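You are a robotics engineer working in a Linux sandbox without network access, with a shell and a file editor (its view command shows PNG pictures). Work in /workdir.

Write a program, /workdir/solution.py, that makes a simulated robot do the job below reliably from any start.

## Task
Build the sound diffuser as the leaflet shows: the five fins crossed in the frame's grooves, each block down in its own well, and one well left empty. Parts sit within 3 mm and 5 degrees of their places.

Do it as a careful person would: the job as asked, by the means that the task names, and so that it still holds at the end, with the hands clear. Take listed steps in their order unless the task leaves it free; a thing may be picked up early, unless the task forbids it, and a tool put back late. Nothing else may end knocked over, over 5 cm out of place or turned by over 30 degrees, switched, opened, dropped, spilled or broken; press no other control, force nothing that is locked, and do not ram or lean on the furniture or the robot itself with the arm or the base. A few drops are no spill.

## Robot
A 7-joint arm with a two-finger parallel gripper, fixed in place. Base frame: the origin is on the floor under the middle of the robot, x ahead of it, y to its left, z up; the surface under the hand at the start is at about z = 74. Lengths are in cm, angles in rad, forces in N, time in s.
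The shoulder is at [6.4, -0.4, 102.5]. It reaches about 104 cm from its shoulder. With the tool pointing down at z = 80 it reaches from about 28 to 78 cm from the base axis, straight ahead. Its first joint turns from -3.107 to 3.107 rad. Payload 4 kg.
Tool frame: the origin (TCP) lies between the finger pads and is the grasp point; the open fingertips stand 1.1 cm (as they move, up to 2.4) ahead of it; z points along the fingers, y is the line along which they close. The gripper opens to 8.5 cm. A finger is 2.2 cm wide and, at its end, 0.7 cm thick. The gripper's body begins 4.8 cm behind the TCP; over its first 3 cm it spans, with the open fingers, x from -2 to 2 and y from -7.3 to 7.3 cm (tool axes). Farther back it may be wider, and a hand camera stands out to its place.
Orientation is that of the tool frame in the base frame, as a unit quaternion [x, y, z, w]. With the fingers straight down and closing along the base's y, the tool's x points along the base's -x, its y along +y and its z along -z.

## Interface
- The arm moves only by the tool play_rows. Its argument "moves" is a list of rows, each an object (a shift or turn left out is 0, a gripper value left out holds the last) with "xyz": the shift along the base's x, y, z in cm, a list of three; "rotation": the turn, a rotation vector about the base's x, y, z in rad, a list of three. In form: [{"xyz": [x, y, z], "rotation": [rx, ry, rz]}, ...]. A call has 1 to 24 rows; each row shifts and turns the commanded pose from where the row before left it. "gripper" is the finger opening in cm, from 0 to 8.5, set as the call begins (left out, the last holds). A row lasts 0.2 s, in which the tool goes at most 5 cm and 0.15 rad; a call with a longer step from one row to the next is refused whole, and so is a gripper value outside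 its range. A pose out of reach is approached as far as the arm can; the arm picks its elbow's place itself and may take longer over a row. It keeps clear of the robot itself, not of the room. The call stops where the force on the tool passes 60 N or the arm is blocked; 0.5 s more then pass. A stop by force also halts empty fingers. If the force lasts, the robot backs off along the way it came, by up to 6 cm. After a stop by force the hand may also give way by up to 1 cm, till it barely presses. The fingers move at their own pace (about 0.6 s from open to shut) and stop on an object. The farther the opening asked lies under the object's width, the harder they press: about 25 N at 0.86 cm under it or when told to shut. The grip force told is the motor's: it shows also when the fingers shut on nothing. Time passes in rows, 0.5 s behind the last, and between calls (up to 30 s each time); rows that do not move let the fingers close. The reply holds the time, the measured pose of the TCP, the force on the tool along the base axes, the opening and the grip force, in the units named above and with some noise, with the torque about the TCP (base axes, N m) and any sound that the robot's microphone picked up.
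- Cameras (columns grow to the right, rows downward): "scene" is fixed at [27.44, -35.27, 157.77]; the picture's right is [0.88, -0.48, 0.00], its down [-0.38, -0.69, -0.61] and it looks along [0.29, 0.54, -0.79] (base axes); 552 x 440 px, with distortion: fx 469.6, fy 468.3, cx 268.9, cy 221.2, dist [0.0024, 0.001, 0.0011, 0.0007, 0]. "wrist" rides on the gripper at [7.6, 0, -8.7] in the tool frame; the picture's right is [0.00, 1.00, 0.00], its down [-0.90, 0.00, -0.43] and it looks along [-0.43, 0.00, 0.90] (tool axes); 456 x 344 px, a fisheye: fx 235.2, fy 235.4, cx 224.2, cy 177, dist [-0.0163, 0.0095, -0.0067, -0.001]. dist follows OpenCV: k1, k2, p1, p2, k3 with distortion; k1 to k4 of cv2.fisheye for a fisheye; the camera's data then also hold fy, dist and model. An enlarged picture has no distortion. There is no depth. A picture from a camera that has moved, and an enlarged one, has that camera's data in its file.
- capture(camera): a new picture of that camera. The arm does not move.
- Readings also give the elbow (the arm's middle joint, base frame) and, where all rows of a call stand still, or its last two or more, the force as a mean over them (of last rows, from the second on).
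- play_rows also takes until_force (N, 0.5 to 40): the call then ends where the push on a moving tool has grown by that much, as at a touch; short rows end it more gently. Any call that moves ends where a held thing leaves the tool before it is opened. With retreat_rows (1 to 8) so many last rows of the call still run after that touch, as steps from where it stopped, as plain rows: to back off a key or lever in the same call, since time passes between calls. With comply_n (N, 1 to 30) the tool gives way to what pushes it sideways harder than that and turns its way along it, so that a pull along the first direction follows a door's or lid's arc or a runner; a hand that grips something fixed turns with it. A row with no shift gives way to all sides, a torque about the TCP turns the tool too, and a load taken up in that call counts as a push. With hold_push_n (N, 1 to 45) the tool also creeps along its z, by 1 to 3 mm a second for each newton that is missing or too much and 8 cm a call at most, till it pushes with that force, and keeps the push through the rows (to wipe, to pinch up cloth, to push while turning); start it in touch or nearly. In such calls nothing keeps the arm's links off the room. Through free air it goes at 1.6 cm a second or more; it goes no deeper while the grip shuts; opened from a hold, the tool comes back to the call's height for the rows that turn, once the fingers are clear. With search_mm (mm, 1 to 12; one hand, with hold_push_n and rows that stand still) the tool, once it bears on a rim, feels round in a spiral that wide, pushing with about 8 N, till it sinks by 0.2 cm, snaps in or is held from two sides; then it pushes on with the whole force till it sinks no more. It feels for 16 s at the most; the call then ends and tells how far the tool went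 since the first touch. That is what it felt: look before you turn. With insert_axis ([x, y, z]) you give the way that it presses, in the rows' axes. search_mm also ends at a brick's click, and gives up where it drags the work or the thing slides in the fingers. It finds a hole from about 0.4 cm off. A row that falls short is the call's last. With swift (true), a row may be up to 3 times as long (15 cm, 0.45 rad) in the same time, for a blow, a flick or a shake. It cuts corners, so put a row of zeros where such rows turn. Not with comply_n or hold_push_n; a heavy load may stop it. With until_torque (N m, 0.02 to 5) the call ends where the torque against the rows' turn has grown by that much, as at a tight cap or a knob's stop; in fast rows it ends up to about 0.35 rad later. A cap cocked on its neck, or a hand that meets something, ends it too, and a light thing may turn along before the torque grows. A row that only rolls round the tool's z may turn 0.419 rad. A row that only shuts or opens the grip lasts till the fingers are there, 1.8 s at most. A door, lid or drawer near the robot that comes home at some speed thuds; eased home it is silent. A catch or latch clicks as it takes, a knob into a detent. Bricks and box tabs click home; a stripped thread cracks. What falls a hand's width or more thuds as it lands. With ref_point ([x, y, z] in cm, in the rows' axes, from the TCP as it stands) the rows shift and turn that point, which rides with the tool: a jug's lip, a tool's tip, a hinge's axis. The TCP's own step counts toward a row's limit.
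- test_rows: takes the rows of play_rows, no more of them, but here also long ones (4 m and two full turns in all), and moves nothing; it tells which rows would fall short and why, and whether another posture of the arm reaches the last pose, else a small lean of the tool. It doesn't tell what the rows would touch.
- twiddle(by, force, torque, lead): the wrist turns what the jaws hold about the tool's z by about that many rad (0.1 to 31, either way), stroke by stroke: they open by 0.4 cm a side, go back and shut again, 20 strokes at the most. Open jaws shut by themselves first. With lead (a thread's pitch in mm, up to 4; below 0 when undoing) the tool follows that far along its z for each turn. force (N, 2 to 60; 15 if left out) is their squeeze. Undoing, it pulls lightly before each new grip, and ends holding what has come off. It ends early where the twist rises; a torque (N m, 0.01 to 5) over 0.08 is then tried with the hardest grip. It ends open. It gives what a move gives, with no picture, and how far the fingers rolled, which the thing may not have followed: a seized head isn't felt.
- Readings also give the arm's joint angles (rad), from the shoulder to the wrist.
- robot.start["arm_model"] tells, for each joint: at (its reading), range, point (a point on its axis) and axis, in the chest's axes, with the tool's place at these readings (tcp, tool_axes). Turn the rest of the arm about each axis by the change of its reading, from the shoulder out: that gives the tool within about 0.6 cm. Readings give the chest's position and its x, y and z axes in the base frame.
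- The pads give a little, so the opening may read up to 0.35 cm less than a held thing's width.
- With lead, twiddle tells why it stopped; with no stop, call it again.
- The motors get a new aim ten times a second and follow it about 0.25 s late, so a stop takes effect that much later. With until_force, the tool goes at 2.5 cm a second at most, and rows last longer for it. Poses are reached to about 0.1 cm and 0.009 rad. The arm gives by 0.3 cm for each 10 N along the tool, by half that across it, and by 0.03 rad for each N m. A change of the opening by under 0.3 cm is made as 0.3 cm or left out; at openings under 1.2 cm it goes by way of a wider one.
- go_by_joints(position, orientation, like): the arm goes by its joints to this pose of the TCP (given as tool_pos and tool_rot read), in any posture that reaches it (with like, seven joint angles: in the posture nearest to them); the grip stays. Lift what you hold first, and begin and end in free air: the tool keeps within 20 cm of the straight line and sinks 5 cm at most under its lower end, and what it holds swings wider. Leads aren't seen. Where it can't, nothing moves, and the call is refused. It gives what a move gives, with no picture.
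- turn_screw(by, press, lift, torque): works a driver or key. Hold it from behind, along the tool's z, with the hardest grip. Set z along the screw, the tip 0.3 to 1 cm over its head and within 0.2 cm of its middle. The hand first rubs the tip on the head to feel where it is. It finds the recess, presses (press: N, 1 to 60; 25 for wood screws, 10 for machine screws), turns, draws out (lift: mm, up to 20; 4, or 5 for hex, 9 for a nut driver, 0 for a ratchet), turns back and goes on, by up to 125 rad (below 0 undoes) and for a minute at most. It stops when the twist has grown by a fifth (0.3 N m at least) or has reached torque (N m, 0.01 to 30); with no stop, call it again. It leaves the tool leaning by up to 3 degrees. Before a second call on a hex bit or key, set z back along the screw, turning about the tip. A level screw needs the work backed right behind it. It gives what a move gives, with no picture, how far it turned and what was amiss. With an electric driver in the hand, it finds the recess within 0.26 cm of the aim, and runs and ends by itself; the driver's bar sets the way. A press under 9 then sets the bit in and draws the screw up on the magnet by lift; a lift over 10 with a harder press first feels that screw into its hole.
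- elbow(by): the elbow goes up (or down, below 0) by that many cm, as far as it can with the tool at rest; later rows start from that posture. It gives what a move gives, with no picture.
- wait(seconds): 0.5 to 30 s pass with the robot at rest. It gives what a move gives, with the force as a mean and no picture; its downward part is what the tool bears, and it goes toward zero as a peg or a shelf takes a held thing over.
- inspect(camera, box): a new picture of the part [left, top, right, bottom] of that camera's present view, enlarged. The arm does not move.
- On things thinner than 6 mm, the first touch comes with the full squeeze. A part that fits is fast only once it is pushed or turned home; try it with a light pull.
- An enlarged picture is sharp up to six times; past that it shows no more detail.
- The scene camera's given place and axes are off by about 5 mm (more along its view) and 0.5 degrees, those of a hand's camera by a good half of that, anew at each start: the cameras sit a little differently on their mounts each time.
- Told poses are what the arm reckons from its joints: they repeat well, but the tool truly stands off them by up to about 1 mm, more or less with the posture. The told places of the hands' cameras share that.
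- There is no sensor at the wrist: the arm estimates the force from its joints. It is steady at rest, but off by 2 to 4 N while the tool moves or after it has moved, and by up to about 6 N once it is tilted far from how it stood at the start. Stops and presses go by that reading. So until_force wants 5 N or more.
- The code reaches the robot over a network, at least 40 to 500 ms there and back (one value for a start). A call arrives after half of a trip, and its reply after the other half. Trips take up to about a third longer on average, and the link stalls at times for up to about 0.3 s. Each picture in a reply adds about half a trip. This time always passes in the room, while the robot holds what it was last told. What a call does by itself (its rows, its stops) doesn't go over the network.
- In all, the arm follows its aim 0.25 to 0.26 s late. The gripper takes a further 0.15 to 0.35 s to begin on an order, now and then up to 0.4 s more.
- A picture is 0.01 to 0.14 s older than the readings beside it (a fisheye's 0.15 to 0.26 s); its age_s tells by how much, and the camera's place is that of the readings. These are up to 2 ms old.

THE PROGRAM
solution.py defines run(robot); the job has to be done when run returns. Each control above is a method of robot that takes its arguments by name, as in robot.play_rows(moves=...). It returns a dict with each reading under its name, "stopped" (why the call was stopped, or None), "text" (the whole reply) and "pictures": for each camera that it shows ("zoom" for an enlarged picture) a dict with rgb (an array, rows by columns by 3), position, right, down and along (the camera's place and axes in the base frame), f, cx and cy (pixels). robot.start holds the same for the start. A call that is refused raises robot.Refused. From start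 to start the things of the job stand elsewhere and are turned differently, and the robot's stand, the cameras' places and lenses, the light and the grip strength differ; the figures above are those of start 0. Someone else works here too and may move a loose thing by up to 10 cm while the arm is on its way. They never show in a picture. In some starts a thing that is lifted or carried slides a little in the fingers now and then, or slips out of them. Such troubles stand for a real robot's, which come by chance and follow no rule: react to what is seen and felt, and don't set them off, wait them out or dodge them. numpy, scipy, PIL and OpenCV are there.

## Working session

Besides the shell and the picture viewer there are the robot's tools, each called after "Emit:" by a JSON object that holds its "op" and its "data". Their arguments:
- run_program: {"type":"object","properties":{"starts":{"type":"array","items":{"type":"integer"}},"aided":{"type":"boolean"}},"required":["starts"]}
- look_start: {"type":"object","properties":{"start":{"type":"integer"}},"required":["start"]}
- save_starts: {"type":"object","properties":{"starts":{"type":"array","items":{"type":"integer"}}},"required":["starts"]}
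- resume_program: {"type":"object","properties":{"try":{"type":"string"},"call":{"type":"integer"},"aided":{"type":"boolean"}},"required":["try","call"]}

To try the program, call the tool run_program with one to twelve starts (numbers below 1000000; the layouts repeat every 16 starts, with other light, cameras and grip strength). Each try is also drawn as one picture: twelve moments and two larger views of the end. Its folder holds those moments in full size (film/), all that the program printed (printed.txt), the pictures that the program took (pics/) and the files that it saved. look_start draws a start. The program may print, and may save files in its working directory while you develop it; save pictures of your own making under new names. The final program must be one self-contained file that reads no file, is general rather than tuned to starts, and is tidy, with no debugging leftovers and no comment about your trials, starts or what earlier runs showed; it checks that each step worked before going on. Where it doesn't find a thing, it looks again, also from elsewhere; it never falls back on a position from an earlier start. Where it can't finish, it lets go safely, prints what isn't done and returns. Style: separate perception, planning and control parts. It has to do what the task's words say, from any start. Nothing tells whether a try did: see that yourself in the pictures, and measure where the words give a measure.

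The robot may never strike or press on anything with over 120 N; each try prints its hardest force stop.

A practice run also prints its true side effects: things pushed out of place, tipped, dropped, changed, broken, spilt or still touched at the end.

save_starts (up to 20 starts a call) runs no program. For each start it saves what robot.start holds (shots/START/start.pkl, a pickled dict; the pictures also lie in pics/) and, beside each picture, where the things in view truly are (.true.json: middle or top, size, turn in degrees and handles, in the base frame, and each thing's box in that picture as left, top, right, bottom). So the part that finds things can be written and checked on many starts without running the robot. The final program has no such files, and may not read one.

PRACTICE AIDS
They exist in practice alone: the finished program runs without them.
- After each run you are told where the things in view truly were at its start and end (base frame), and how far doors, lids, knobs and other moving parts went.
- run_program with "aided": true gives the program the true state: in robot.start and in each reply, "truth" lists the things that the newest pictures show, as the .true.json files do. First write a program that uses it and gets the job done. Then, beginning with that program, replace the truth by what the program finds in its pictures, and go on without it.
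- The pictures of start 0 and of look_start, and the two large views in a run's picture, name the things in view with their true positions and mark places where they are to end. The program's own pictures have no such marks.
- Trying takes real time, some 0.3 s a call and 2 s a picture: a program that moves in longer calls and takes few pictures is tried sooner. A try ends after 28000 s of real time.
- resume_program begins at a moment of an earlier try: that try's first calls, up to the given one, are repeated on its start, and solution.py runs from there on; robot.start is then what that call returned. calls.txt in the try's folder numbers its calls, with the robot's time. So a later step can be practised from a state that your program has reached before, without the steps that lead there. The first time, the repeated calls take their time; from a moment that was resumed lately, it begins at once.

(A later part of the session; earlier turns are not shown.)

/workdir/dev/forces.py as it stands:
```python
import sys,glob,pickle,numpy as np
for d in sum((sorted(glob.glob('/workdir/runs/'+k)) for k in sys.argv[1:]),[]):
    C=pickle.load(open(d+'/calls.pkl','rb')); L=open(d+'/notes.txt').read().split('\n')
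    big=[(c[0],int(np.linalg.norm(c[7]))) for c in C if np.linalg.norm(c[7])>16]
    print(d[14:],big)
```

Emit:
{"op": "run_program", "data": {"starts": [220,221,222,223,224,225,226,227,231,232,233,236]}}

```text
start 220: the program ran to its end; ended at 1029 s after 589 calls; force stops 0; side effects: none; picture: runs/028_start220/film.png
truly, at the start (base frame, cm): long fin middle [54.7, -30.0, 76.2], turned -90.0 degrees; long fin middle [59.7, -30.0, 76.2], turned -90.0 degrees; short fin middle [64.7, -30.0, 76.2], turned -90.0 degrees; short fin middle [69.7, -30.0, 76.2], turned -90.0 degrees; short fin middle [74.7, -30.0, 76.2], turned -90.0 degrees; cream block middle [42.0, 27.4, 76.3], turned -140.0 degrees; cream block middle [50.8, 15.7, 77.2], turned 126.0 degrees; cream block middle [52.2, 3.5, 77.2], turned -118.0 degrees; orange block middle [56.4, 24.6, 78.2], turned -54.0 degrees; orange block middle [61.3, 17.5, 78.2], turned -90.0 degrees; orange block middle [61.3, 10.0, 78.2], turned -90.0 degrees; teal block middle [68.9, 25.0, 79.2], turned -90.0 degrees; teal block middle [68.1, 17.0, 79.2], turned 158.0 degrees; teal block middle [66.8, 10.4, 79.2], turned 180.0 degrees; brown block middle [76.5, 25.0, 80.2], turned -90.0 degrees; brown block middle [76.5, 17.5, 80.2], turned -90.0 degrees
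truly, at the end (base frame, cm): long fin middle [68.0, -6.0, 77.0], turned 90.0 degrees; long fin middle [63.5, -6.0, 77.0], turned 90.0 degrees; short fin middle [65.8, -10.5, 77.0], turned 0.0 degrees; short fin middle [65.8, -6.1, 77.0], turned -180.0 degrees; short fin middle [65.8, -1.6, 77.0], turned -180.0 degrees; cream block middle [70.2, -3.8, 78.0], turned -90.0 degrees; cream block middle [61.3, -12.6, 78.0], turned 90.0 degrees; cream block middle [61.3, 0.6, 78.0], turned -180.0 degrees; orange block middle [61.4, -8.3, 79.0], turned 0.0 degrees; orange block middle [70.2, -12.7, 79.0], turned 0.0 degrees; orange block middle [65.8, 0.6, 79.0], turned -90.0 degrees; teal block middle [70.2, 0.5, 80.0], turned -90.0 degrees; teal block middle [65.8, -12.6, 80.0], turned 179.0 degrees; teal block middle [61.3, -3.9, 80.0], turned -180.0 degrees; brown block middle [70.1, -8.3, 81.0], turned 0.0 degrees; brown block middle [65.8, -3.9, 81.0], turned -90.0 degrees
orange block (1, 3): the part slipped out of the fingers

start 221: the program ran to its end; ended at 1221 s after 621 calls; force stops 0; side effects: none; picture: runs/028_start221/film.png
truly, at the start (base frame, cm): long fin middle [49.7, -10.0, 76.2], turned -90.0 degrees; long fin middle [54.7, -10.0, 76.2], turned -90.0 degrees; short fin middle [59.7, -10.0, 76.2], turned -90.0 degrees; short fin middle [64.7, -10.0, 76.2], turned -90.0 degrees; short fin middle [69.7, -10.0, 76.2], turned -90.0 degrees; cream block middle [36.0, 43.7, 76.3], turned -140.0 degrees; cream block middle [45.1, 37.6, 77.2], turned 85.0 degrees; cream block middle [48.5, 19.7, 77.2], turned -28.0 degrees; orange block middle [56.3, 45.0, 78.2], turned -90.0 degrees; orange block middle [51.6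, 36.7, 78.2], turned -85.0 degrees; orange block middle [58.3, 30.9, 78.2], turned -118.0 degrees; teal block middle [63.9, 45.0, 79.2], turned -90.0 degrees; teal block middle [63.9, 37.5, 79.2], turned -90.0 degrees; teal block middle [65.7, 31.1, 79.2], turned -55.0 degrees; brown block middle [76.9, 44.9, 80.2], turned -135.0 degrees; brown block middle [71.5, 37.5, 80.2], turned -90.0 degrees
truly, at the end (base frame, cm): long fin middle [62.8, 14.1, 77.0], turned 90.0 degrees; long fin middle [58.4, 14.1, 77.0], turned 90.0 degrees; short fin middle [60.6, 18.5, 77.0], turned 180.0 degrees; short fin middle [60.6, 14.1, 77.0], turned -180.0 degrees; short fin middle [60.6, 9.7, 77.0], turned 0.0 degrees; cream block middle [65.0, 16.3, 78.0], turned -180.0 degrees; cream block middle [56.1, 7.6, 78.0], turned 90.0 degrees; cream block middle [56.2, 20.7, 78.0], turned 0.0 degrees; orange block middle [60.6, 20.8, 79.0], turned -90.0 degrees; orange block middle [56.2, 12.0, 79.0], turned 0.0 degrees; orange block middle [65.0, 7.5, 79.0], turned -180.0 degrees; teal block middle [65.0, 20.6, 80.0], turned -90.0 degrees; teal block middle [60.6, 7.5, 80.0], turned -90.0 degrees; teal block middle [56.1, 16.3, 80.0], turned -90.0 degrees; brown block middle [65.0, 11.9, 81.0], turned -89.0 degrees; brown block middle [60.6, 16.4, 81.0], turned -90.0 degrees
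cream block (0, 0): the part slipped out of the fingers
teal block (1, 0): the part slipped out of the fingers

start 222: the program ran to its end; ended at 1057 s after 599 calls; force stops 0; side effects: none; picture: runs/028_start222/film.png
truly, at the start (base frame, cm): long fin middle [49.7, -10.0, 76.2], turned -90.0 degrees; long fin middle [54.7, -10.0, 76.2], turned -90.0 degrees; short fin middle [59.7, -10.0, 76.2], turned -90.0 degrees; short fin middle [64.7, -10.0, 76.2], turned -90.0 degrees; short fin middle [69.7, -10.0, 76.2], turned -90.0 degrees; cream block middle [38.3, 44.9, 76.3], turned -63.0 degrees; cream block middle [39.4, 36.2, 76.3], turned -32.0 degrees; cream block middle [49.0, 35.1, 77.2], turned -9.0 degrees; orange block middle [45.5, 52.7, 77.3], turned -81.0 degrees; orange block middle [56.3, 37.5, 78.2], turned -90.0 degrees; orange block middle [56.7, 28.2, 78.2], turned 73.0 degrees; teal block middle [63.9, 45.0, 79.2], turned -90.0 degrees; teal block middle [63.9, 37.5, 79.2], turned -90.0 degrees; teal block middle [63.9, 30.0, 79.2], turned -90.0 degrees; brown block middle [71.3, 47.9, 80.2], turned -45.0 degrees; brown block middle [73.5, 37.1, 80.2], turned -72.0 degrees
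truly, at the end (base frame, cm): long fin middle [62.8, 13.9, 77.0], turned 90.0 degrees; long fin middle [58.4, 13.9, 77.0], turned -90.0 degrees; short fin middle [60.6, 18.3, 77.0], turned 0.0 degrees; short fin middle [60.6, 13.9, 77.0], turned -180.0 degrees; short fin middle [60.6, 9.5, 77.0], turned -180.0 degrees; cream block middle [56.2, 7.3, 78.0], turned -90.0 degrees; cream block middle [56.2, 20.6, 78.0], turned 0.0 degrees; cream block middle [65.1, 16.2, 78.0], turned 0.0 degrees; orange block middle [56.2, 11.7, 79.0], turned 0.0 degrees; orange block middle [60.6, 20.6, 79.0], turned -90.0 degrees; orange block middle [65.1, 7.4, 79.0], turned 90.0 degrees; teal block middle [65.0, 20.6, 80.0], turned -90.0 degrees; teal block middle [60.6, 7.3, 80.0], turned -90.0 degrees; teal block middle [56.3, 16.2, 80.0], turned 0.0 degrees; brown block middle [65.0, 11.8, 81.0], turned -90.0 degrees; brown block middle [60.6, 16.1, 81.0], turned -90.0 degrees
cream block (0, 0): the fingers did not close on the part

start 223: the program ran to its end; ended at 1130 s after 574 calls; force stops 0; side effects: none; picture: runs/028_start223/film.png
truly, at the start (base frame, cm): long fin middle [49.7, -40.0, 76.2], turned -90.0 degrees; long fin middle [54.7, -40.0, 76.2], turned -90.0 degrees; short fin middle [59.7, -40.0, 76.2], turned -90.0 degrees; short fin middle [64.7, -40.0, 76.2], turned -90.0 degrees; short fin middle [69.7, -40.0, 76.2], turned -90.0 degrees; cream block middle [37.2, 16.6, 76.3], turned 33.0 degrees; cream block middle [48.7, 7.5, 77.2], turned -90.0 degrees; cream block middle [41.2, 1.8, 76.7], turned 46.0 degrees; orange block middle [48.3, 27.1, 77.3], turned 12.0 degrees; orange block middle [56.0, 11.1, 78.2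], turned 66.0 degrees; orange block middle [56.3, 0.0, 78.2], turned -90.0 degrees; teal block middle [63.9, 15.0, 79.2], turned -90.0 degrees; teal block middle [66.3, 7.7, 79.2], turned -3.0 degrees; teal block middle [63.2, -2.0, 79.2], turned 0.0 degrees; brown block middle [71.6, 17.0, 80.2], turned 0.0 degrees; brown block middle [73.7, 7.2, 80.2], turned -134.0 degrees
truly, at the end (base frame, cm): long fin middle [62.9, -15.9, 77.0], turned 90.0 degrees; long fin middle [58.5, -15.9, 77.0], turned 90.0 degrees; short fin middle [60.7, -20.3, 77.0], turned 0.0 degrees; short fin middle [60.8, -15.9, 77.0], turned -180.0 degrees; short fin middle [60.8, -11.5, 77.0], turned 180.0 degrees; cream block middle [56.4, -9.3, 78.0], turned 90.0 degrees; cream block middle [56.4, -22.6, 78.0], turned -90.0 degrees; cream block middle [65.2, -13.7, 78.0], turned 89.0 degrees; orange block middle [60.8, -9.3, 79.0], turned 0.0 degrees; orange block middle [56.3, -18.2, 79.0], turned 90.0 degrees; orange block middle [65.2, -22.5, 79.0], turned -90.0 degrees; teal block middle [60.7, -22.5, 80.0], turned -91.0 degrees; teal block middle [56.3, -13.8, 80.0], turned 90.0 degrees; teal block middle [65.1, -9.3, 80.0], turned 0.0 degrees; brown block middle [60.7, -13.7, 81.0], turned 0.0 degrees; brown block middle [65.1, -18.2, 81.0], turned -180.0 degrees
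cream block (0, 3): the fingers did not close on the part

start 224: the program ran to its end; ended at 1085 s after 620 calls; force stops 0; side effects: none; picture: runs/028_start224/film.png
truly, at the start (base frame, cm): long fin middle [49.7, -10.0, 76.2], turned -90.0 degrees; long fin middle [54.7, -10.0, 76.2], turned -90.0 degrees; short fin middle [59.7, -10.0, 76.2], turned -90.0 degrees; short fin middle [64.7, -10.0, 76.2], turned -90.0 degrees; short fin middle [69.7, -10.0, 76.2], turned -90.0 degrees; cream block middle [41.2, 48.5, 76.7], turned 102.0 degrees; cream block middle [48.2, 40.6, 77.2], turned 83.0 degrees; cream block middle [41.2, 23.0, 76.3], turned 75.0 degrees; orange block middle [56.3, 45.0, 78.2], turned -90.0 degrees; orange block middle [56.3, 37.5, 78.2], turned -90.0 degrees; orange block middle [56.3, 30.0, 78.2], turned -90.0 degrees; teal block middle [63.9, 45.0, 79.2], turned -90.0 degrees; teal block middle [62.5, 38.8, 79.2], turned 6.0 degrees; teal block middle [66.3, 30.0, 79.2], turned -94.0 degrees; brown block middle [71.5, 45.0, 80.2], turned -90.0 degrees; brown block middle [71.5, 37.5, 80.2], turned -90.0 degrees
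truly, at the end (base frame, cm): long fin middle [62.9, 13.9, 77.0], turned 90.0 degrees; long fin middle [58.5, 13.9, 77.0], turned -90.0 degrees; short fin middle [60.7, 18.3, 77.0], turned 180.0 degrees; short fin middle [60.7, 13.9, 77.0], turned 0.0 degrees; short fin middle [60.7, 9.6, 77.0], turned -180.0 degrees; cream block middle [65.1, 16.1, 78.0], turned 90.0 degrees; cream block middle [56.3, 7.3, 78.0], turned 90.0 degrees; cream block middle [56.3, 20.6, 78.0], turned 90.0 degrees; orange block middle [56.3, 11.7, 79.0], turned 1.0 degrees; orange block middle [60.7, 20.5, 79.0], turned -90.0 degrees; orange block middle [65.1, 7.3, 79.0], turned -90.0 degrees; teal block middle [65.1, 20.6, 80.0], turned -90.0 degrees; teal block middle [60.7, 7.4, 80.0], turned 90.0 degrees; teal block middle [56.4, 16.1, 80.0], turned -90.0 degrees; brown block middle [65.1, 11.8, 81.0], turned 0.0 degrees; brown block middle [60.8, 16.2, 81.0], turned -90.0 degrees
cream block (0, 0): one of the orange parts is not where it was
orange block (1, 3): the part slipped out of the fingers

start 225: the program ran to its end; ended at 1099 s after 602 calls; force stops 0; side effects: none; picture: runs/028_start225/film.png
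truly, at the start (base frame, cm): long fin middle [49.7, -10.0, 76.2], turned -90.0 degrees; long fin middle [54.7, -10.0, 76.2], turned -90.0 degrees; short fin middle [59.7, -10.0, 76.2], turned -90.0 degrees; short fin middle [64.7, -10.0, 76.2], turned -90.0 degrees; short fin middle [69.7, -10.0, 76.2], turned -90.0 degrees; cream block middle [39.3, 48.7, 76.3], turned -59.0 degrees; cream block middle [48.7, 37.5, 77.2], turned -90.0 degrees; cream block middle [44.5, 28.8, 77.2], turned 129.0 degrees; orange block middle [53.9, 43.8, 78.2], turned -57.0 degrees; orange block middle [56.3, 37.5, 78.2], turned -90.0 degrees; orange block middle [56.3, 30.0, 78.2], turned -90.0 degrees; teal block middle [63.9, 45.0, 79.2], turned -90.0 degrees; teal block middle [65.5, 37.2, 79.2], turned -63.0 degrees; teal block middle [66.1, 28.3, 79.2], turned 16.0 degrees; brown block middle [74.3, 44.7, 80.2], turned 44.0 degrees; brown block middle [71.5, 37.5, 80.2], turned -90.0 degrees
truly, at the end (base frame, cm): long fin middle [62.9, 14.1, 77.0], turned 90.0 degrees; long fin middle [58.4, 14.1, 77.0], turned -90.0 degrees; short fin middle [60.7, 18.5, 77.0], turned -180.0 degrees; short fin middle [60.7, 14.0, 77.0], turned 0.0 degrees; short fin middle [60.7, 9.7, 77.0], turned 180.0 degrees; cream block middle [56.3, 20.7, 78.0], turned -90.0 degrees; cream block middle [56.2, 7.5, 78.0], turned -90.0 degrees; cream block middle [65.1, 16.3, 78.0], turned -180.0 degrees; orange block middle [60.7, 20.7, 79.0], turned 180.0 degrees; orange block middle [65.1, 7.5, 79.0], turned -90.0 degrees; orange block middle [56.2, 11.9, 79.0], turned -90.0 degrees; teal block middle [65.1, 20.7, 80.0], turned -90.0 degrees; teal block middle [60.7, 7.5, 80.0], turned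 -90.0 degrees; teal block middle [56.2, 16.2, 80.0], turned 90.0 degrees; brown block middle [65.1, 11.9, 81.0], turned 90.0 degrees; brown block middle [60.6, 16.2, 81.0], turned -90.0 degrees
cream block (2, 2): one of the cream parts is not where it was

start 226: the program ran to its end; ended at 1118 s after 574 calls; force stops 0; side effects: none; picture: runs/028_start226/film.png
truly, at the start (base frame, cm): long fin middle [54.7, -40.0, 76.2], turned -90.0 degrees; long fin middle [59.7, -40.0, 76.2], turned -90.0 degrees; short fin middle [64.7, -40.0, 76.2], turned -90.0 degrees; short fin middle [69.7, -40.0, 76.2], turned -90.0 degrees; short fin middle [74.7, -40.0, 76.2], turned -90.0 degrees; cream block middle [42.8, 18.5, 76.3], turned 130.0 degrees; cream block middle [52.3, 13.3, 77.2], turned 49.0 degrees; cream block middle [39.3, -3.3, 76.3], turned -131.0 degrees; orange block middle [61.3, 15.0, 78.2], turned -90.0 degrees; orange block middle [56.8, 6.9, 78.2], turned 83.0 degrees; orange block middle [61.3, 0.0, 78.2], turned -90.0 degrees; teal block middle [68.3, 18.6, 79.2], turned -89.0 degrees; teal block middle [68.9, 10.3, 79.2], turned 170.0 degrees; teal block middle [68.8, -2.0, 79.2], turned -139.0 degrees; brown block middle [76.9, 18.8, 80.2], turned 67.0 degrees; brown block middle [76.5, 7.5, 80.2], turned -90.0 degrees
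truly, at the end (base frame, cm): long fin middle [63.4, -16.0, 77.0], turned 90.0 degrees; long fin middle [67.9, -16.0, 77.0], turned 90.0 degrees; short fin middle [65.7, -20.4, 77.0], turned 0.0 degrees; short fin middle [65.7, -16.1, 77.0], turned -180.0 degrees; short fin middle [65.7, -11.7, 77.0], turned 0.0 degrees; cream block middle [61.2, -9.5, 78.0], turned 90.0 degrees; cream block middle [61.3, -22.7, 78.0], turned 0.0 degrees; cream block middle [70.1, -13.9, 78.0], turned -90.0 degrees; orange block middle [61.3, -18.3, 79.0], turned 0.0 degrees; orange block middle [70.1, -22.6, 79.0], turned 0.0 degrees; orange block middle [65.7, -9.4, 79.0], turned -90.0 degrees; teal block middle [70.1, -9.4, 80.0], turned -90.0 degrees; teal block middle [65.8, -22.6, 80.0], turned 180.0 degrees; teal block middle [61.3, -13.9, 80.0], turned -90.0 degrees; brown block middle [70.1, -18.2, 81.0], turned 0.0 degrees; brown block middle [65.6, -13.9, 81.0], turned -90.0 degrees
cream block (0, 0): one of the orange parts is not where it was

start 227: the program ran to its end; ended at 1023 s after 571 calls; force stops 0; side effects: none; picture: runs/028_start227/film.png
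truly, at the start (base frame, cm): long fin middle [49.7, -25.0, 76.2], turned -90.0 degrees; long fin middle [54.7, -25.0, 76.2], turned -90.0 degrees; short fin middle [59.7, -25.0, 76.2], turned -90.0 degrees; short fin middle [64.7, -25.0, 76.2], turned -90.0 degrees; short fin middle [69.7, -25.0, 76.2], turned -90.0 degrees; cream block middle [35.7, 38.1, 76.3], turned 166.0 degrees; cream block middle [35.6, 15.5, 76.3], turned -79.0 degrees; cream block middle [41.2, 14.6, 75.9], turned 98.0 degrees; orange block middle [51.9, 40.1, 77.3], turned -160.0 degrees; orange block middle [56.3, 22.5, 78.2], turned -90.0 degrees; orange block middle [58.8, 15.1, 78.2], turned 119.0 degrees; teal block middle [63.9, 30.0, 79.2], turned -90.0 degrees; teal block middle [63.9, 22.5, 79.2], turned -90.0 degrees; teal block middle [66.5, 15.2, 79.2], turned -7.0 degrees; brown block middle [69.7, 31.2, 80.2], turned 102.0 degrees; brown block middle [69.6, 22.7, 80.2], turned -171.0 degrees
truly, at the end (base frame, cm): long fin middle [62.8, -1.0, 77.0], turned 90.0 degrees; long fin middle [58.4, -1.0, 77.0], turned 90.0 degrees; short fin middle [60.6, 3.4, 77.0], turned 0.0 degrees; short fin middle [60.6, -1.0, 77.0], turned -180.0 degrees; short fin middle [60.7, -5.5, 77.0], turned 180.0 degrees; cream block middle [56.3, -7.6, 78.0], turned 90.0 degrees; cream block middle [56.3, 5.5, 78.0], turned 0.0 degrees; cream block middle [65.0, 1.2, 78.0], turned 90.0 degrees; orange block middle [65.1, -7.7, 79.0], turned -90.0 degrees; orange block middle [56.2, -3.2, 79.0], turned 0.0 degrees; orange block middle [60.7, 5.6, 79.0], turned 90.0 degrees; teal block middle [60.7, -7.6, 80.0], turned -90.0 degrees; teal block middle [65.1, 5.6, 80.0], turned -90.0 degrees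; teal block middle [56.3, 1.2, 80.0], turned 0.0 degrees; brown block middle [65.0, -3.3, 81.0], turned 90.0 degrees; brown block middle [60.6, 1.2, 81.0], turned -180.0 degrees

start 231: the program ran to its end; ended at 1129 s after 568 calls; force stops 0; side effects: none; picture: runs/028_start231/film.png
truly, at the start (base frame, cm): long fin middle [54.7, -30.0, 76.2], turned -90.0 degrees; long fin middle [59.7, -30.0, 76.2], turned -90.0 degrees; short fin middle [64.7, -30.0, 76.2], turned -90.0 degrees; short fin middle [69.7, -30.0, 76.2], turned -90.0 degrees; short fin middle [74.7, -30.0, 76.2], turned -90.0 degrees; cream block middle [39.3, 26.3, 76.3], turned 125.0 degrees; cream block middle [47.1, 17.1, 76.9], turned 48.0 degrees; cream block middle [54.3, 7.0, 77.2], turned -78.0 degrees; orange block middle [50.9, 33.1, 77.3], turned -95.0 degrees; orange block middle [60.1, 20.1, 78.2], turned 87.0 degrees; orange block middle [61.4, 7.9, 78.2], turned -143.0 degrees; teal block middle [68.9, 25.0, 79.2], turned -90.0 degrees; teal block middle [68.9, 17.5, 79.2], turned -90.0 degrees; teal block middle [68.9, 10.0, 79.2], turned -90.0 degrees; brown block middle [74.7, 27.7, 80.2], turned -6.0 degrees; brown block middle [78.7, 20.5, 80.2], turned 163.0 degrees
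truly, at the end (base frame, cm): long fin middle [68.0, -5.9, 77.0], turned 90.0 degrees; long fin middle [63.6, -5.9, 77.0], turned 90.0 degrees; short fin middle [65.7, -10.4, 77.0], turned 0.0 degrees; short fin middle [65.7, -6.0, 77.0], turned -180.0 degrees; short fin middle [65.8, -1.6, 77.0], turned -180.0 degrees; cream block middle [61.4, 0.6, 78.0], turned -180.0 degrees; cream block middle [70.2, -3.8, 78.0], turned 90.0 degrees; cream block middle [61.3, -12.5, 78.0], turned -90.0 degrees; orange block middle [61.4, -8.1, 79.0], turned 0.0 degrees; orange block middle [65.8, 0.7, 79.0], turned 90.0 degrees; orange block middle [70.1, -12.5, 79.0], turned 180.0 degrees; teal block middle [61.4, -3.7, 80.0], turned 0.0 degrees; teal block middle [65.7, -12.5, 80.0], turned 180.0 degrees; teal block middle [70.1, 0.7, 80.0], turned -90.0 degrees; brown block middle [70.2, -8.2, 81.0], turned 1.0 degrees; brown block middle [65.8, -3.8, 81.0], turned -180.0 degrees

start 232: the program ran to its end; ended at 931 s after 547 calls; force stops 0; side effects: none; picture: runs/028_start232/film.png
truly, at the start (base frame, cm): long fin middle [54.7, -25.0, 76.2], turned -90.0 degrees; long fin middle [59.7, -25.0, 76.2], turned -90.0 degrees; short fin middle [64.7, -25.0, 76.2], turned -90.0 degrees; short fin middle [69.7, -25.0, 76.2], turned -90.0 degrees; short fin middle [74.7, -25.0, 76.2], turned -90.0 degrees; cream block middle [49.9, 29.7, 77.2], turned 119.0 degrees; cream block middle [55.1, 21.4, 77.2], turned -9.0 degrees; cream block middle [46.9, 14.0, 76.8], turned 10.0 degrees; orange block middle [58.0, 32.2, 78.2], turned 91.0 degrees; orange block middle [61.3, 22.5, 78.2], turned -90.0 degrees; orange block middle [61.3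, 15.0, 78.2], turned -90.0 degrees; teal block middle [68.9, 30.0, 79.2], turned -90.0 degrees; teal block middle [68.9, 22.5, 79.2], turned -90.0 degrees; teal block middle [68.9, 15.0, 79.2], turned -90.0 degrees; brown block middle [89.3, 34.7, 75.9], turned -179.0 degrees; brown block middle [74.1, 27.2, 80.2], turned 90.0 degrees
truly, at the end (base frame, cm): long fin middle [63.5, -1.0, 77.0], turned 90.0 degrees; long fin middle [68.0, -1.0, 77.0], turned 90.0 degrees; short fin middle [65.8, -5.4, 77.0], turned 0.0 degrees; short fin middle [65.8, -1.0, 77.0], turned 180.0 degrees; short fin middle [65.8, 3.4, 77.0], turned -180.0 degrees; cream block middle [61.4, -7.6, 78.0], turned 90.0 degrees; cream block middle [61.4, 5.6, 78.0], turned 0.0 degrees; cream block middle [70.2, 1.2, 78.0], turned 90.0 degrees; orange block middle [61.4, -3.2, 79.0], turned -180.0 degrees; orange block middle [65.8, 5.6, 79.0], turned -90.0 degrees; orange block middle [70.2, -7.6, 79.0], turned -90.0 degrees; teal block middle [70.2, 5.6, 80.0], turned -90.0 degrees; teal block middle [61.4, 1.2, 80.0], turned 1.0 degrees; teal block middle [65.7, -7.7, 80.0], turned 180.0 degrees; brown block middle [70.2, -3.3, 81.0], turned -90.0 degrees; brown block middle [65.7, 1.2, 81.0], turned 90.0 degrees

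start 233: the program ran to its end; ended at 1027 s after 557 calls; force stops 0; side effects: none; picture: runs/028_start233/film.png
truly, at the start (base frame, cm): long fin middle [49.7, -50.0, 76.2], turned -90.0 degrees; long fin middle [54.7, -50.0, 76.2], turned -90.0 degrees; short fin middle [59.7, -50.0, 76.2], turned -90.0 degrees; short fin middle [64.7, -50.0, 76.2], turned -90.0 degrees; short fin middle [69.7, -50.0, 76.2], turned -90.0 degrees; cream block middle [44.6, 7.3, 77.2], turned 36.0 degrees; cream block middle [49.3, -6.3, 77.2], turned 127.0 degrees; cream block middle [40.6, -8.4, 76.3], turned -180.0 degrees; orange block middle [56.3, 5.0, 78.2], turned -90.0 degrees; orange block middle [56.3, -2.5, 78.2], turned -90.0 degrees; orange block middle [56.3, -10.0, 78.2], turned -90.0 degrees; teal block middle [62.5, 4.2, 79.2], turned -162.0 degrees; teal block middle [63.9, -2.5, 79.2], turned -90.0 degrees; teal block middle [65.3, -11.6, 79.2], turned -118.0 degrees; brown block middle [80.0, 13.1, 76.4], turned 147.0 degrees; brown block middle [69.5, 0.0, 80.2], turned -179.0 degrees
truly, at the end (base frame, cm): long fin middle [58.5, -25.9, 77.0], turned -90.0 degrees; long fin middle [62.9, -25.9, 77.0], turned 90.0 degrees; short fin middle [60.7, -30.3, 77.0], turned 0.0 degrees; short fin middle [60.7, -25.9, 77.0], turned -180.0 degrees; short fin middle [60.7, -21.5, 77.0], turned 0.0 degrees; cream block middle [56.3, -19.3, 78.0], turned 0.0 degrees; cream block middle [56.3, -32.5, 78.0], turned 90.0 degrees; cream block middle [65.1, -23.6, 78.0], turned -90.0 degrees; orange block middle [65.1, -32.5, 79.0], turned -90.0 degrees; orange block middle [56.3, -28.1, 79.0], turned 0.0 degrees; orange block middle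 [60.7, -19.3, 79.0], turned 180.0 degrees; teal block middle [60.7, -32.5, 80.0], turned -90.0 degrees; teal block middle [65.1, -19.3, 80.0], turned -90.0 degrees; teal block middle [56.3, -23.7, 80.0], turned -89.0 degrees; brown block middle [65.2, -28.1, 81.0], turned 179.0 degrees; brown block middle [60.7, -23.6, 81.0], turned 90.0 degrees

start 236: the program ran to its end; ended at 1056 s after 574 calls; force stops 0; side effects: none; picture: runs/028_start236/film.png
truly, at the start (base frame, cm): long fin middle [54.7, -30.0, 76.2], turned -90.0 degrees; long fin middle [59.7, -30.0, 76.2], turned -90.0 degrees; short fin middle [64.7, -30.0, 76.2], turned -90.0 degrees; short fin middle [69.7, -30.0, 76.2], turned -90.0 degrees; short fin middle [74.7, -30.0, 76.2], turned -90.0 degrees; cream block middle [42.0, 27.4, 76.3], turned -140.0 degrees; cream block middle [50.8, 15.7, 77.2], turned 126.0 degrees; cream block middle [52.2, 3.5, 77.2], turned -118.0 degrees; orange block middle [56.4, 24.6, 78.2], turned -54.0 degrees; orange block middle [61.3, 17.5, 78.2], turned -90.0 degrees; orange block middle [61.3, 10.0, 78.2], turned -90.0 degrees; teal block middle [68.9, 25.0, 79.2], turned -90.0 degrees; teal block middle [68.1, 17.0, 79.2], turned 158.0 degrees; teal block middle [66.8, 10.4, 79.2], turned 180.0 degrees; brown block middle [76.5, 25.0, 80.2], turned -90.0 degrees; brown block middle [76.5, 17.5, 80.2], turned -90.0 degrees
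truly, at the end (base frame, cm): long fin middle [63.4, -6.0, 77.0], turned 90.0 degrees; long fin middle [67.9, -6.0, 77.0], turned 90.0 degrees; short fin middle [65.7, -10.4, 77.0], turned 0.0 degrees; short fin middle [65.7, -6.1, 77.0], turned 0.0 degrees; short fin middle [65.7, -1.6, 77.0], turned 180.0 degrees; cream block middle [70.1, -3.8, 78.0], turned -90.0 degrees; cream block middle [61.2, -12.7, 78.0], turned 90.0 degrees; cream block middle [61.2, 0.6, 78.0], turned -90.0 degrees; orange block middle [70.1, -12.7, 79.0], turned -90.0 degrees; orange block middle [61.2, -8.2, 79.0], turned 0.0 degrees; orange block middle [65.6, 0.5, 79.0], turned -90.0 degrees; teal block middle [65.7, -12.6, 80.0], turned -90.0 degrees; teal block middle [70.0, 0.6, 80.0], turned -180.0 degrees; teal block middle [61.2, -3.8, 80.0], turned -180.0 degrees; brown block middle [70.0, -8.3, 81.0], turned 0.0 degrees; brown block middle [65.6, -3.9, 81.0], turned -90.0 degrees
```

```bash
cd /workdir; python3 dev/sm.py '028*'; for s in 222 223; do echo == $s; grep -n -B14 -A1 "did not close" runs/028_start$s/notes.txt | cut -c1-170; grep -E "^survey|^    cream" runs/028_start$s/notes.txt; done; python3 dev/forces.py '028*'
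```

```text
028_start220 calls 589 time 1416 cpu 164 frame 0.66/0.78 scene 0.77/0.81 held 0.53/0.67 settle -0.07/-0.03 sits 0.64/0.67 there 0.40/0.68 2v 1
     [11/16] l l s s-10 s-20 c c c-7 o o <the part slipped out of the fingers [call 354]> [11/7] o o-60P o-7 t t t b7 b15
028_start221 calls 621 time 1629 cpu 219 frame 0.60/0.81 scene 0.78/0.81 held 0.56/0.67 settle -0.07/-0.03 sits 0.53/0.68 there 0.40/0.65 2v 0
     [11/16] l~ l-10 s s s c <the part slipped out of the fingers [call 251]> [11/11] c c c o~ o o7 t~ t7 <the part slipped out of the fingers [call 478]> [11/4] t7 t15 b15 b-30
028_start222 calls 599 time 1389 cpu 149 frame 0.57/0.83 scene 0.79/0.82 held 0.60/0.67 settle -0.06/-0.03 sits 0.53/0.72 there 0.39/0.65 2v 1
     [11/16] l l-10 s s s c <the fingers did not close on the part [call 246]> [11/11] c c c o o o t7 t7 t15 b15 b22P~ b
028_start223 calls 574 time 1479 cpu 166 frame 0.64/0.80 scene 0.78/0.81 held 0.56/0.68 settle -0.07/-0.03 sits 0.56/0.70 there 0.49/0.66 2v 0
     [11/16] l l s s-10 s-20 c-7 c-15 <the fingers did not close on the part [call 274]> [11/10] c-15 c-22 o o o t t t b b7
028_start224 calls 620 time 1391 cpu 165 frame 0.74/0.82 scene 0.81/0.83 held 0.59/0.70 settle -0.07/-0.03 sits 0.64/0.72 there 0.01/0.72 2v 0
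     [11/16] l l-10 s s s c <one of the orange parts is not where it was [call 242]> [11/11] c c-7 c-7 o o <the part slipped out of the fingers [call 389]> [11/7] o o t t-7 t15 b15 b-30
028_start225 calls 602 time 1445 cpu 153 frame 0.57/0.82 scene 0.81/0.85 held 0.59/0.69 settle -0.06/-0.03 sits 0.56/0.72 there 0.03/0.72 2v 1
     [11/16] l l-10 s s s c c c <one of the cream parts is not where it was [call 301]> [11/9] c o~ o o t t7 t15 b15x.1 b-30
028_start226 calls 574 time 1422 cpu 161 frame 0.61/0.83 scene 0.80/0.83 held 0.59/0.69 settle -0.06/-0.03 sits 0.62/0.71 there 0.01/0.68 2v 0
     [11/16] l l s10 s-20@-4 s40~ c <one of the orange parts is not where it was [call 243]> [11/11] c c-7 c-15 o o o t7 t t b7 b15
028_start227 calls 571 time 1373 cpu 139 frame 0.51/0.72 scene 0.79/0.82 held 0.57/0.64 settle -0.07/-0.03 sits 0.63/0.69 there 0.35/0.66 2v 1
     [11/16] l l s s s c c-15 c60P~ c o o o-7 t7 t t b b7
028_start231 calls 568 time 1762 cpu 347 frame 0.72/0.81 scene 0.76/0.81 held 0.60/0.69 settle -0.05/-0.03 sits 0.63/0.69 there 0.42/0.66 2v 0
     [11/16] [21/16] l l s s-10 s-20 c c-7 c-15 o o o t7 t t b15 b15
028_start232 calls 547 time 1416 cpu 136 frame 0.70/0.81 scene 0.76/0.79 held 0.59/0.65 settle -0.07/-0.03 sits 0.63/0.69 there 0.39/0.65 2v 0
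     [11/16] l l s s s-10 c c c-22 o o o t7 t t7 b7 b-38
028_start233 calls 557 time 1383 cpu 143 frame 0.63/0.76 scene 0.79/0.82 held 0.51/0.64 settle -0.11/-0.03 sits 0.57/0.68 there 0.40/0.63 2v 0
     [11/16] l~ l s10 s-20 s40~ c-7 c-7 c-15 o o o t t~ t b b-30
028_start236 calls 574 time 1346 cpu 128 frame 0.69/0.80 scene 0.80/0.83 held 0.58/0.67 settle -0.07/-0.03 sits 0.63/0.68 there 0.39/0.71 2v 0
     [11/16] l l s s s-20 c c c-7 o o o t tx.1 t b7 b15
== 222
197-      frame [-0.01  0.03  0.08] [ 0.58  0.78 -0.12] 0.84 187 scene [0.04 0.05 0.02] 0.83 222
198-    sits short fin (2,) [-0.1  -0.03  0.04] [-3.17  0.74 -1.91] 0.66 154 2
199-cream block (0, 0) cream [38.25 44.98 76.42] pitch 0 at [0.   0.   3.38] cost 0.6  
200-      there? teal 0.65 0.58 87 [-0.09  0.09  0.13]
201-      there? teal 0.69 0.55 64 [-0.05  0.16  0.19]
202-      there? teal 0.62 0.58 63 [-0.11  0.19  0.22]
203-      there? orange 0.56 0.52 78 [-0.26 -0.07  0.22]
204-      there? orange 0.56 0.54 102 [-0.1   0.24  0.15]
205-      there? orange 0.55 0.53 81 [ 0.14 -0.07  0.23]
206-      there? brown 0.56 0.5 76 [0.05 0.18 0.22]
207-      there? brown 0.69 0.58 92 [0.02 0.19 0.2 ]
208-      there? cream 0.39 0.49 113 [-0.1  -0.05  0.05]
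209-      there? cream 0.54 0.51 98 [-0.26 -0.04  0.17]
210-      there? cream 0.52 0.52 132 [0.04 0.01 0.24]
211:!! cream block (0, 0): the fingers did not close on the part [call 246]
212-    sits cream block (0, 0) [ 0.05 -0.01  0.25] [ 7.81 -0.01 10.63] 0.11 298 11
survey 11 16 clutter 44 spots 92
    cream [38.25 44.98 76.42] 0 0.49
    cream [39.29 36.17 76.42] 0 0.51
    cream [48.91 35.06 77.32] 0 0.52
survey 11 11 clutter 45 spots 92
    cream [40.15 50.06 76.42] 0 0.49
    cream [39.28 36.16 76.42] 0 0.5
    cream [48.91 35.04 77.32] 0 0.52
== 223
220-    down 0 [2.45 2.45 2.45 2.45] [0.  0.5 1.6]
221-      frame [0.01 0.07 0.04] [-2.09  1.58  0.73] 0.82 190 scene [-0.   -0.01 -0.  ] 0.82 163
222-    sits cream block (0, 0) [ 0.04 -0.03  0.05] [ 11.4  -19.7    2.51] 0.74 72 2
223-cream block (0, 3) cream [37.33 16.7  76.15] pitch -15 at [0.38 0.   3.3 ] cost 0.8  
224-      there? teal 0.68 0.51 79 [0.24 0.   0.16]
225-      there? teal 0.7 0.53 72 [0.23 0.06 0.23]
226-      there? teal 0.61 0.52 87 [-0.08  0.26  0.22]
227-      there? orange 0.64 0.47 87 [-0.08  0.08  0.36]
228-      there? orange 0.56 0.51 57 [-0.14  0.24  0.19]
229-      there? orange 0.63 0.5 80 [0.22 0.08 0.2 ]
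230-      there? brown 0.61 0.53 99 [0.18 0.16 0.23]
231-      there? brown 0.54 0.5 83 [0.01 0.24 0.29]
232-      there? cream 0.53 0.43 132 [-0.01 -0.02  0.15]
233-      there? cream 0.49 0.49 117 [-0.05 -0.04  0.21]
234:!! cream block (0, 3): the fingers did not close on the part [call 274]
235-    sits cream block (0, 3) [-0.   0.2 -0.4] [-4.51  3.82  7.54] 0.13 254 11
survey 11 16 clutter 49 spots 92
    cream [48.81  7.53 77.05] 0 0.47
    cream [41.19  1.86 76.68] 11 0.43
    cream [37.33 16.7  76.15] 0 0.49
survey 11 10 clutter 49 spots 92
    cream [41.15  1.86 76.67] 10 0.44
    cream [31.32 10.33 76.16] 0 0.48
028_start220 []
028_start221 []
028_start222 []
028_start223 []
028_start224 []
028_start225 []
028_start226 []
028_start227 []
028_start231 []
028_start232 []
028_start233 []
028_start236 []
```

```bash
cd /workdir; cat src/p1_geometry.py; sed -n 52,200p src/p3_edges.py
```

```text
# ======================================================================================================
# Geometry
# ======================================================================================================

X, Y, Z = np.eye(3)


def unit(v):
    v = np.asarray(v, float)
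    return v / np.maximum(np.linalg.norm(v, axis=-1, keepdims=True), 1e-12)


def wrap(angle):
    return (angle + np.pi) % (2 * np.pi) - np.pi


def turn(vector):
    return cv2.Rodrigues(np.asarray(vector, float))[0]


def turn_vector(rotation):
    return Rotation.from_matrix(rotation).as_rotvec()


def pose(position=(0, 0, 0), rotation=None):
    result = np.eye(4)
    result[:3, 3] = position
    if rotation is not None:
        result[:3, :3] = rotation
    return result


def inverse(a):
    return pose(-a[:3, :3].T @ a[:3, 3], a[:3, :3].T)


def carry(a, points):
    return np.asarray(points, float) @ a[:3, :3].T + a[:3, 3]


def shifted(a, by):
    return pose(a[:3, 3] + by, a[:3, :3])


def spun(vector):
    return pose(rotation=turn(vector))


def nudge(six):
    """The pose made of a shift and a rotation vector."""
    return pose(six[:3], turn(six[3:6]))


def apart(a, b):
    """Distance and angle between two poses."""
    return np.linalg.norm(a[:3, 3] - b[:3, 3]), np.linalg.norm(turn_vector(a[:3, :3] @ b[:3, :3].T))


def between(a, b, share):
    """The pose that lies a share of the way from a to b."""
    rotation = turn(share * turn_vector(b[:3, :3] @ a[:3, :3].T)) @ a[:3, :3]
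    return pose(a[:3, 3] + share * (b[:3, 3] - a[:3, 3]), rotation)


def heading(direction):
    return np.arctan2(direction[1], direction[0])


def lean(direction):
    """Angle between a line and the vertical."""
    return np.arccos(min(1.0, abs(direction[2])))


def swing(start, end):
    """Rotation vector of the shortest turn from one direction to another."""
    axis = np.cross(start, end)
    return unit(axis) * np.arctan2(np.linalg.norm(axis), np.dot(start, end))


def lattice(*axes):
    return np.stack(np.meshgrid(*axes, indexing="ij"), -1)


@dataclass
class Box:
    pose: np.ndarray
    half: np.ndarray

    @staticmethod
    def between(low, high):
        low, high = np.minimum(low, high), np.maximum(low, high)
        return Box(pose((low + high) / 2), (high - low) / 2)

    @property
    def centre(self):
        return self.pose[:3, 3]

    def moved(self, by):
        return Box(by @ self.pose, self.half)

    def grown(self, margin):
        return Box(self.pose, self.half + margin)

    def corners(self):
        return carry(self.pose, np.array(list(itertools.product((-1, 1), repeat=3))) * self.half)

    def skin(self, spacing):
        """Points all over the surface."""
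        grid = lattice(*[np.linspace(-h, h, int(np.ceil(2 * h / spacing)) + 1) for h in self.half]).reshape(-1, 3)
        return carry(self.pose, grid[np.isclose(np.abs(grid), self.half).any(1)])

    def distance(self, points):
        """Distance of points from the box, below zero inside it."""
        over = np.abs((points - self.centre) @ self.pose[:3, :3]) - self.half
        return np.linalg.norm(np.maximum(over, 0), axis=-1) + np.minimum(over.max(-1), 0)

    def hides(self, eye, points):
        """Whether the box lies between the eye and each point."""
        start = (eye - self.centre) @ self.pose[:3, :3]
        way = (points - eye) @ self.pose[:3, :3]
        way = np.where(np.abs(way) < 1e-9, 1e-9, way)
        one, other = (-self.half - start) / way, (self.half - start) / way
        enter, leave = np.minimum(one, other).max(-1), np.maximum(one, other).min(-1)
        return (enter < leave) & (enter < 1) & (leave > 0)


def gaps(boxes, others, places=(np.eye(4),), horizon=3.0):
    """How far the boxes stay from the others when carried to each place: below zero in overlap, horizon at most."""
    poses = (np.array(places)[:, None] @ np.array([box.pose for box in boxes])).reshape(-1, 4, 4)
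    halves = np.tile([box.half for box in boxes], (len(places), 1))
    radii, result = np.linalg.norm(halves, axis=1), np.full(len(poses), horizon)
    for other in others:
        near = np.flatnonzero(other.distance(poses[:, :3, 3]) - radii < result)
        if not len(near):
            continue
        local = inverse(other.pose) @ poses[near]
        sides = local[:, :3, :3].swapaxes(1, 2)
        crossed = np.cross(sides[:, :, None], np.eye(3)).reshape(-1, 9, 3)
        axes = np.concatenate([sides, np.broadcast_to(np.eye(3), sides.shape), unit(crossed + 1e-9)], 1)
        clear = (np.abs(axes @ local[:, :3, 3:]) - np.abs(axes @ local[:, :3, :3]) @ halves[near, :, None])[..., 0]
        result[near] = np.minimum(result[near], (clear - np.abs(axes) @ other.half).max(1))
    return result.reshape(len(places), -1).min(1)


            seen[seen] = ~box.hides(self.eye, points[seen])
        return seen

    @cached_property
    def clear(self):
        """A map that is 1 where the picture shows the room and not the hand."""
        clear = self.within(lattice(*map(np.arange, self.size)).swapaxes(0, 1)).astype(np.float32).copy()
        for box in self.hand:
            cv2.fillConvexPoly(clear, cv2.convexHull(self.project(box.grown(0.2).skin(2.0)).astype(np.int32)), 0)
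        return clear

    def read(self, layer, points):
        """Values of a picture-sized array where the points appear."""
        pixels = self.project(points).astype(np.float32)
        count = pixels.size // 2
        padded = np.resize(pixels, (count // 1024 + 1, 1024, 2))
        values = cv2.remap(layer, padded, None, cv2.INTER_LINEAR, borderMode=cv2.BORDER_REPLICATE)
        return values.reshape(-1, *layer.shape[2:])[:count].reshape(*pixels.shape[:-1], *layer.shape[2:])


class EdgeSearch:
    """Short search lines across the edges of a shape, laid where one view should show them."""

    STEPS = 20
    CONTRAST = np.array([[0.33, 0.34, 0.33], [1.0, -1.0, 0.0], [0.5, 0.5, -1.0]]).T

    def __init__(self, view, shape, place, reach, blockers):
        self.view = view
        eye = carry(inverse(place), view.eye)
        ray = unit(shape.point - eye)
        first, second = -(shape.one * ray).sum(1), -(shape.other * ray).sum(1)
        outline = np.minimum(first, second) < 0.03
        corner = unit(shape.one + shape.other)
        across = unit(np.cross(shape.along, ray))
        across *= np.where((across * corner).sum(1) < 0, -1, 1)[:, None]
        point = shape.point + shape.rounding * (np.where(outline[:, None], across, corner) - shape.one - shape.other)
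        seen = (np.maximum(first, second) > 0.03) & (np.abs((shape.along * ray).sum(1)) < 0.96)
        for box in shape.boxes:
            seen[seen] = ~box.hides(eye, (shape.point + 0.03 * corner)[seen])
        seen[seen] = view.sees(carry(place, point[seen]), blockers)
        self.point, self.outline = point[seen], outline[seen]
        self.count = len(self.point)
        if self.count:
            axes = place[:3, :3].T
            self.start = carry(place, self.point)
            self.along, self.across = shape.along[seen] @ axes, across[seen] @ axes
            self._scan(shape.span[seen], shape.colour, reach)

    def _scan(self, span, colour, reach):
        view = self.view
        stride = view.project(self.start + 0.01 * self.across) - view.project(self.start)
        self.pixel = 0.01 / np.linalg.norm(stride, axis=1)
        self.step = np.maximum(reach / self.STEPS, 0.4 * self.pixel)
        self.offsets = np.arange(-self.STEPS, self.STEPS + 1) * self.step[:, None]
        line = self.start[:, None] + self.offsets[..., None] * self.across[:, None]
        sideways = np.linspace(-0.4, 0.4, 5)[:, None, None] * span[:, None] * self.along
        profile = view.read(view.rgb, line + sideways[:, :, None]).mean(0)
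        slope = ndimage.gaussian_filter1d(profile, 1.3, axis=1, order=1, mode="nearest")
        level = ndimage.gaussian_filter1d(profile.mean(2), 8, axis=1, mode="nearest")
        self.slope = np.linalg.norm(slope @ self.CONTRAST, axis=2)
        over_grain = np.maximum(self.slope - 2.5 * np.percentile(self.slope, 30), 0)
        contrast = over_grain * np.maximum(3.3, 2.5 * self.pixel / self.step)[:, None] / (level + 25)
        self.strength = contrast / (contrast + 0.09)
        if colour in view.likeness:
            inward = np.maximum(3.0 * self.pixel, 0.15)[:, None, None] * self.across[:, None]
            inner, outer = (view.read(view.likeness[colour], line + side * inward) for side in (-1, 1))
            match = np.where(self.outline[:, None], inner * (1 - 0.4 * outer), np.minimum(inner, outer))
            self.strength *= np.minimum(0.1 + 1.2 * match, 1)
        peak = (self.slope >= np.roll(self.slope, 1, 1)) & (self.slope > np.roll(self.slope, -1, 1))
        peak[:, [0, -1]] = False
        self.strength *= peak

    def match(self, place, tolerance):
        """Picks on each line the edge that suits this pose best."""
        self.tolerance = np.maximum(tolerance, 0.8 * self.pixel)
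        expected = ((carry(place, self.point) - self.start) * self.across).sum(1)
        miss = (self.offsets - expected[:, None]) / self.tolerance[:, None]
        merit = self.strength * np.exp(-0.5 * miss ** 2)
        rows, best = np.arange(self.count), np.clip(merit.argmax(1), 1, 2 * self.STEPS - 1)
        before, at, after = (self.slope[rows, best + shift] for shift in (-1, 0, 1))
        fraction = np.clip(0.5 * (after - before) / np.maximum(2 * at - before - after, 1e-6), -0.5, 0.5)
        self.found = self.start + (self.offsets[rows, best] + fraction * self.step)[:, None] * self.across
        self.normal = unit(np.cross(self.along, self.found - self.view.eye))
        self.merit = merit[rows, best]

    def residuals(self, place):
        gaps = ((carry(place, self.point) - self.found) * self.normal).sum(1)
        return gaps * np.sqrt(self.merit) / self.tolerance


@dataclass
class Fit:
    pose: np.ndarray
    score: float                # how well the visible edges were found, 0 to 1
    count: int                  # of visible edge points
    values: np.ndarray = None


def fit_edges(shape, views, place, spread, reach, blockers=(), finest=0.03, start=0.0):
    """Finds the values for which place(values, view number) lays the shape's edges on those in the views.

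    spread is how far each value is expected to lie from zero; reach is how far off the edges may be at the start.
    """
    spread, values = np.asarray(spread, float), np.zeros(len(spread)) + start
    tolerance, searches = reach / 2, {}
    while True:
        searches = {n: EdgeSearch(view, shape, place(values, n), 2.5 * tolerance, blockers)
                    for n, view in enumerate(views)}
        searches = {n: search for n, search in searches.items() if search.count}
        if not searches:
            return Fit(place(values, 0), 0.0, 0, values)

        def residuals(trial):
            misses = [search.residuals(place(trial, n)) for n, search in searches.items()]
            return np.concatenate(misses + [trial / spread])

        for narrowing in (1.0, 0.8, 0.6):
            for n, search in searches.items():
                search.match(place(values, n), max(finest, tolerance * narrowing))
            now = residuals(values)
            slopes = np.column_stack([(residuals(values + 1e-5 * axis) - now) / 1e-5 for axis in np.eye(len(values))])
            values = values - np.linalg.solve(slopes.T @ slopes, slopes.T @ now)
        if tolerance <= 1.5 * finest:
            break
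        tolerance = max(finest, 0.45 * tolerance)
    for n, search in searches.items():
        search.match(place(values, n), 1.5 * finest)
    merit = np.concatenate([search.merit for search in searches.values()])
    return Fit(place(values, 0), merit.mean(), len(merit), values)


def fit_pose(shape, views, guess, spread, reach, blockers=(), about=None, finest=0.03):
    """Refines a pose; spread gives its three shifts and three turns in the frame about (else in its own)."""
    about = guess if about is None else about
    rest = inverse(about) @ guess
    return fit_edges(shape, views, lambda values, n: about @ nudge(values) @ rest, spread, reach, blockers, finest)


def best_fit(shape, views, guesses, spread, reach, blockers=(), about=None, finest=0.08):
    fits = [fit_pose(shape, views, guess, spread, reach, blockers, about, finest) for guess in guesses]
    return max(fits, key=lambda fit: fit.score * fit.count / (fit.count + 20))
```

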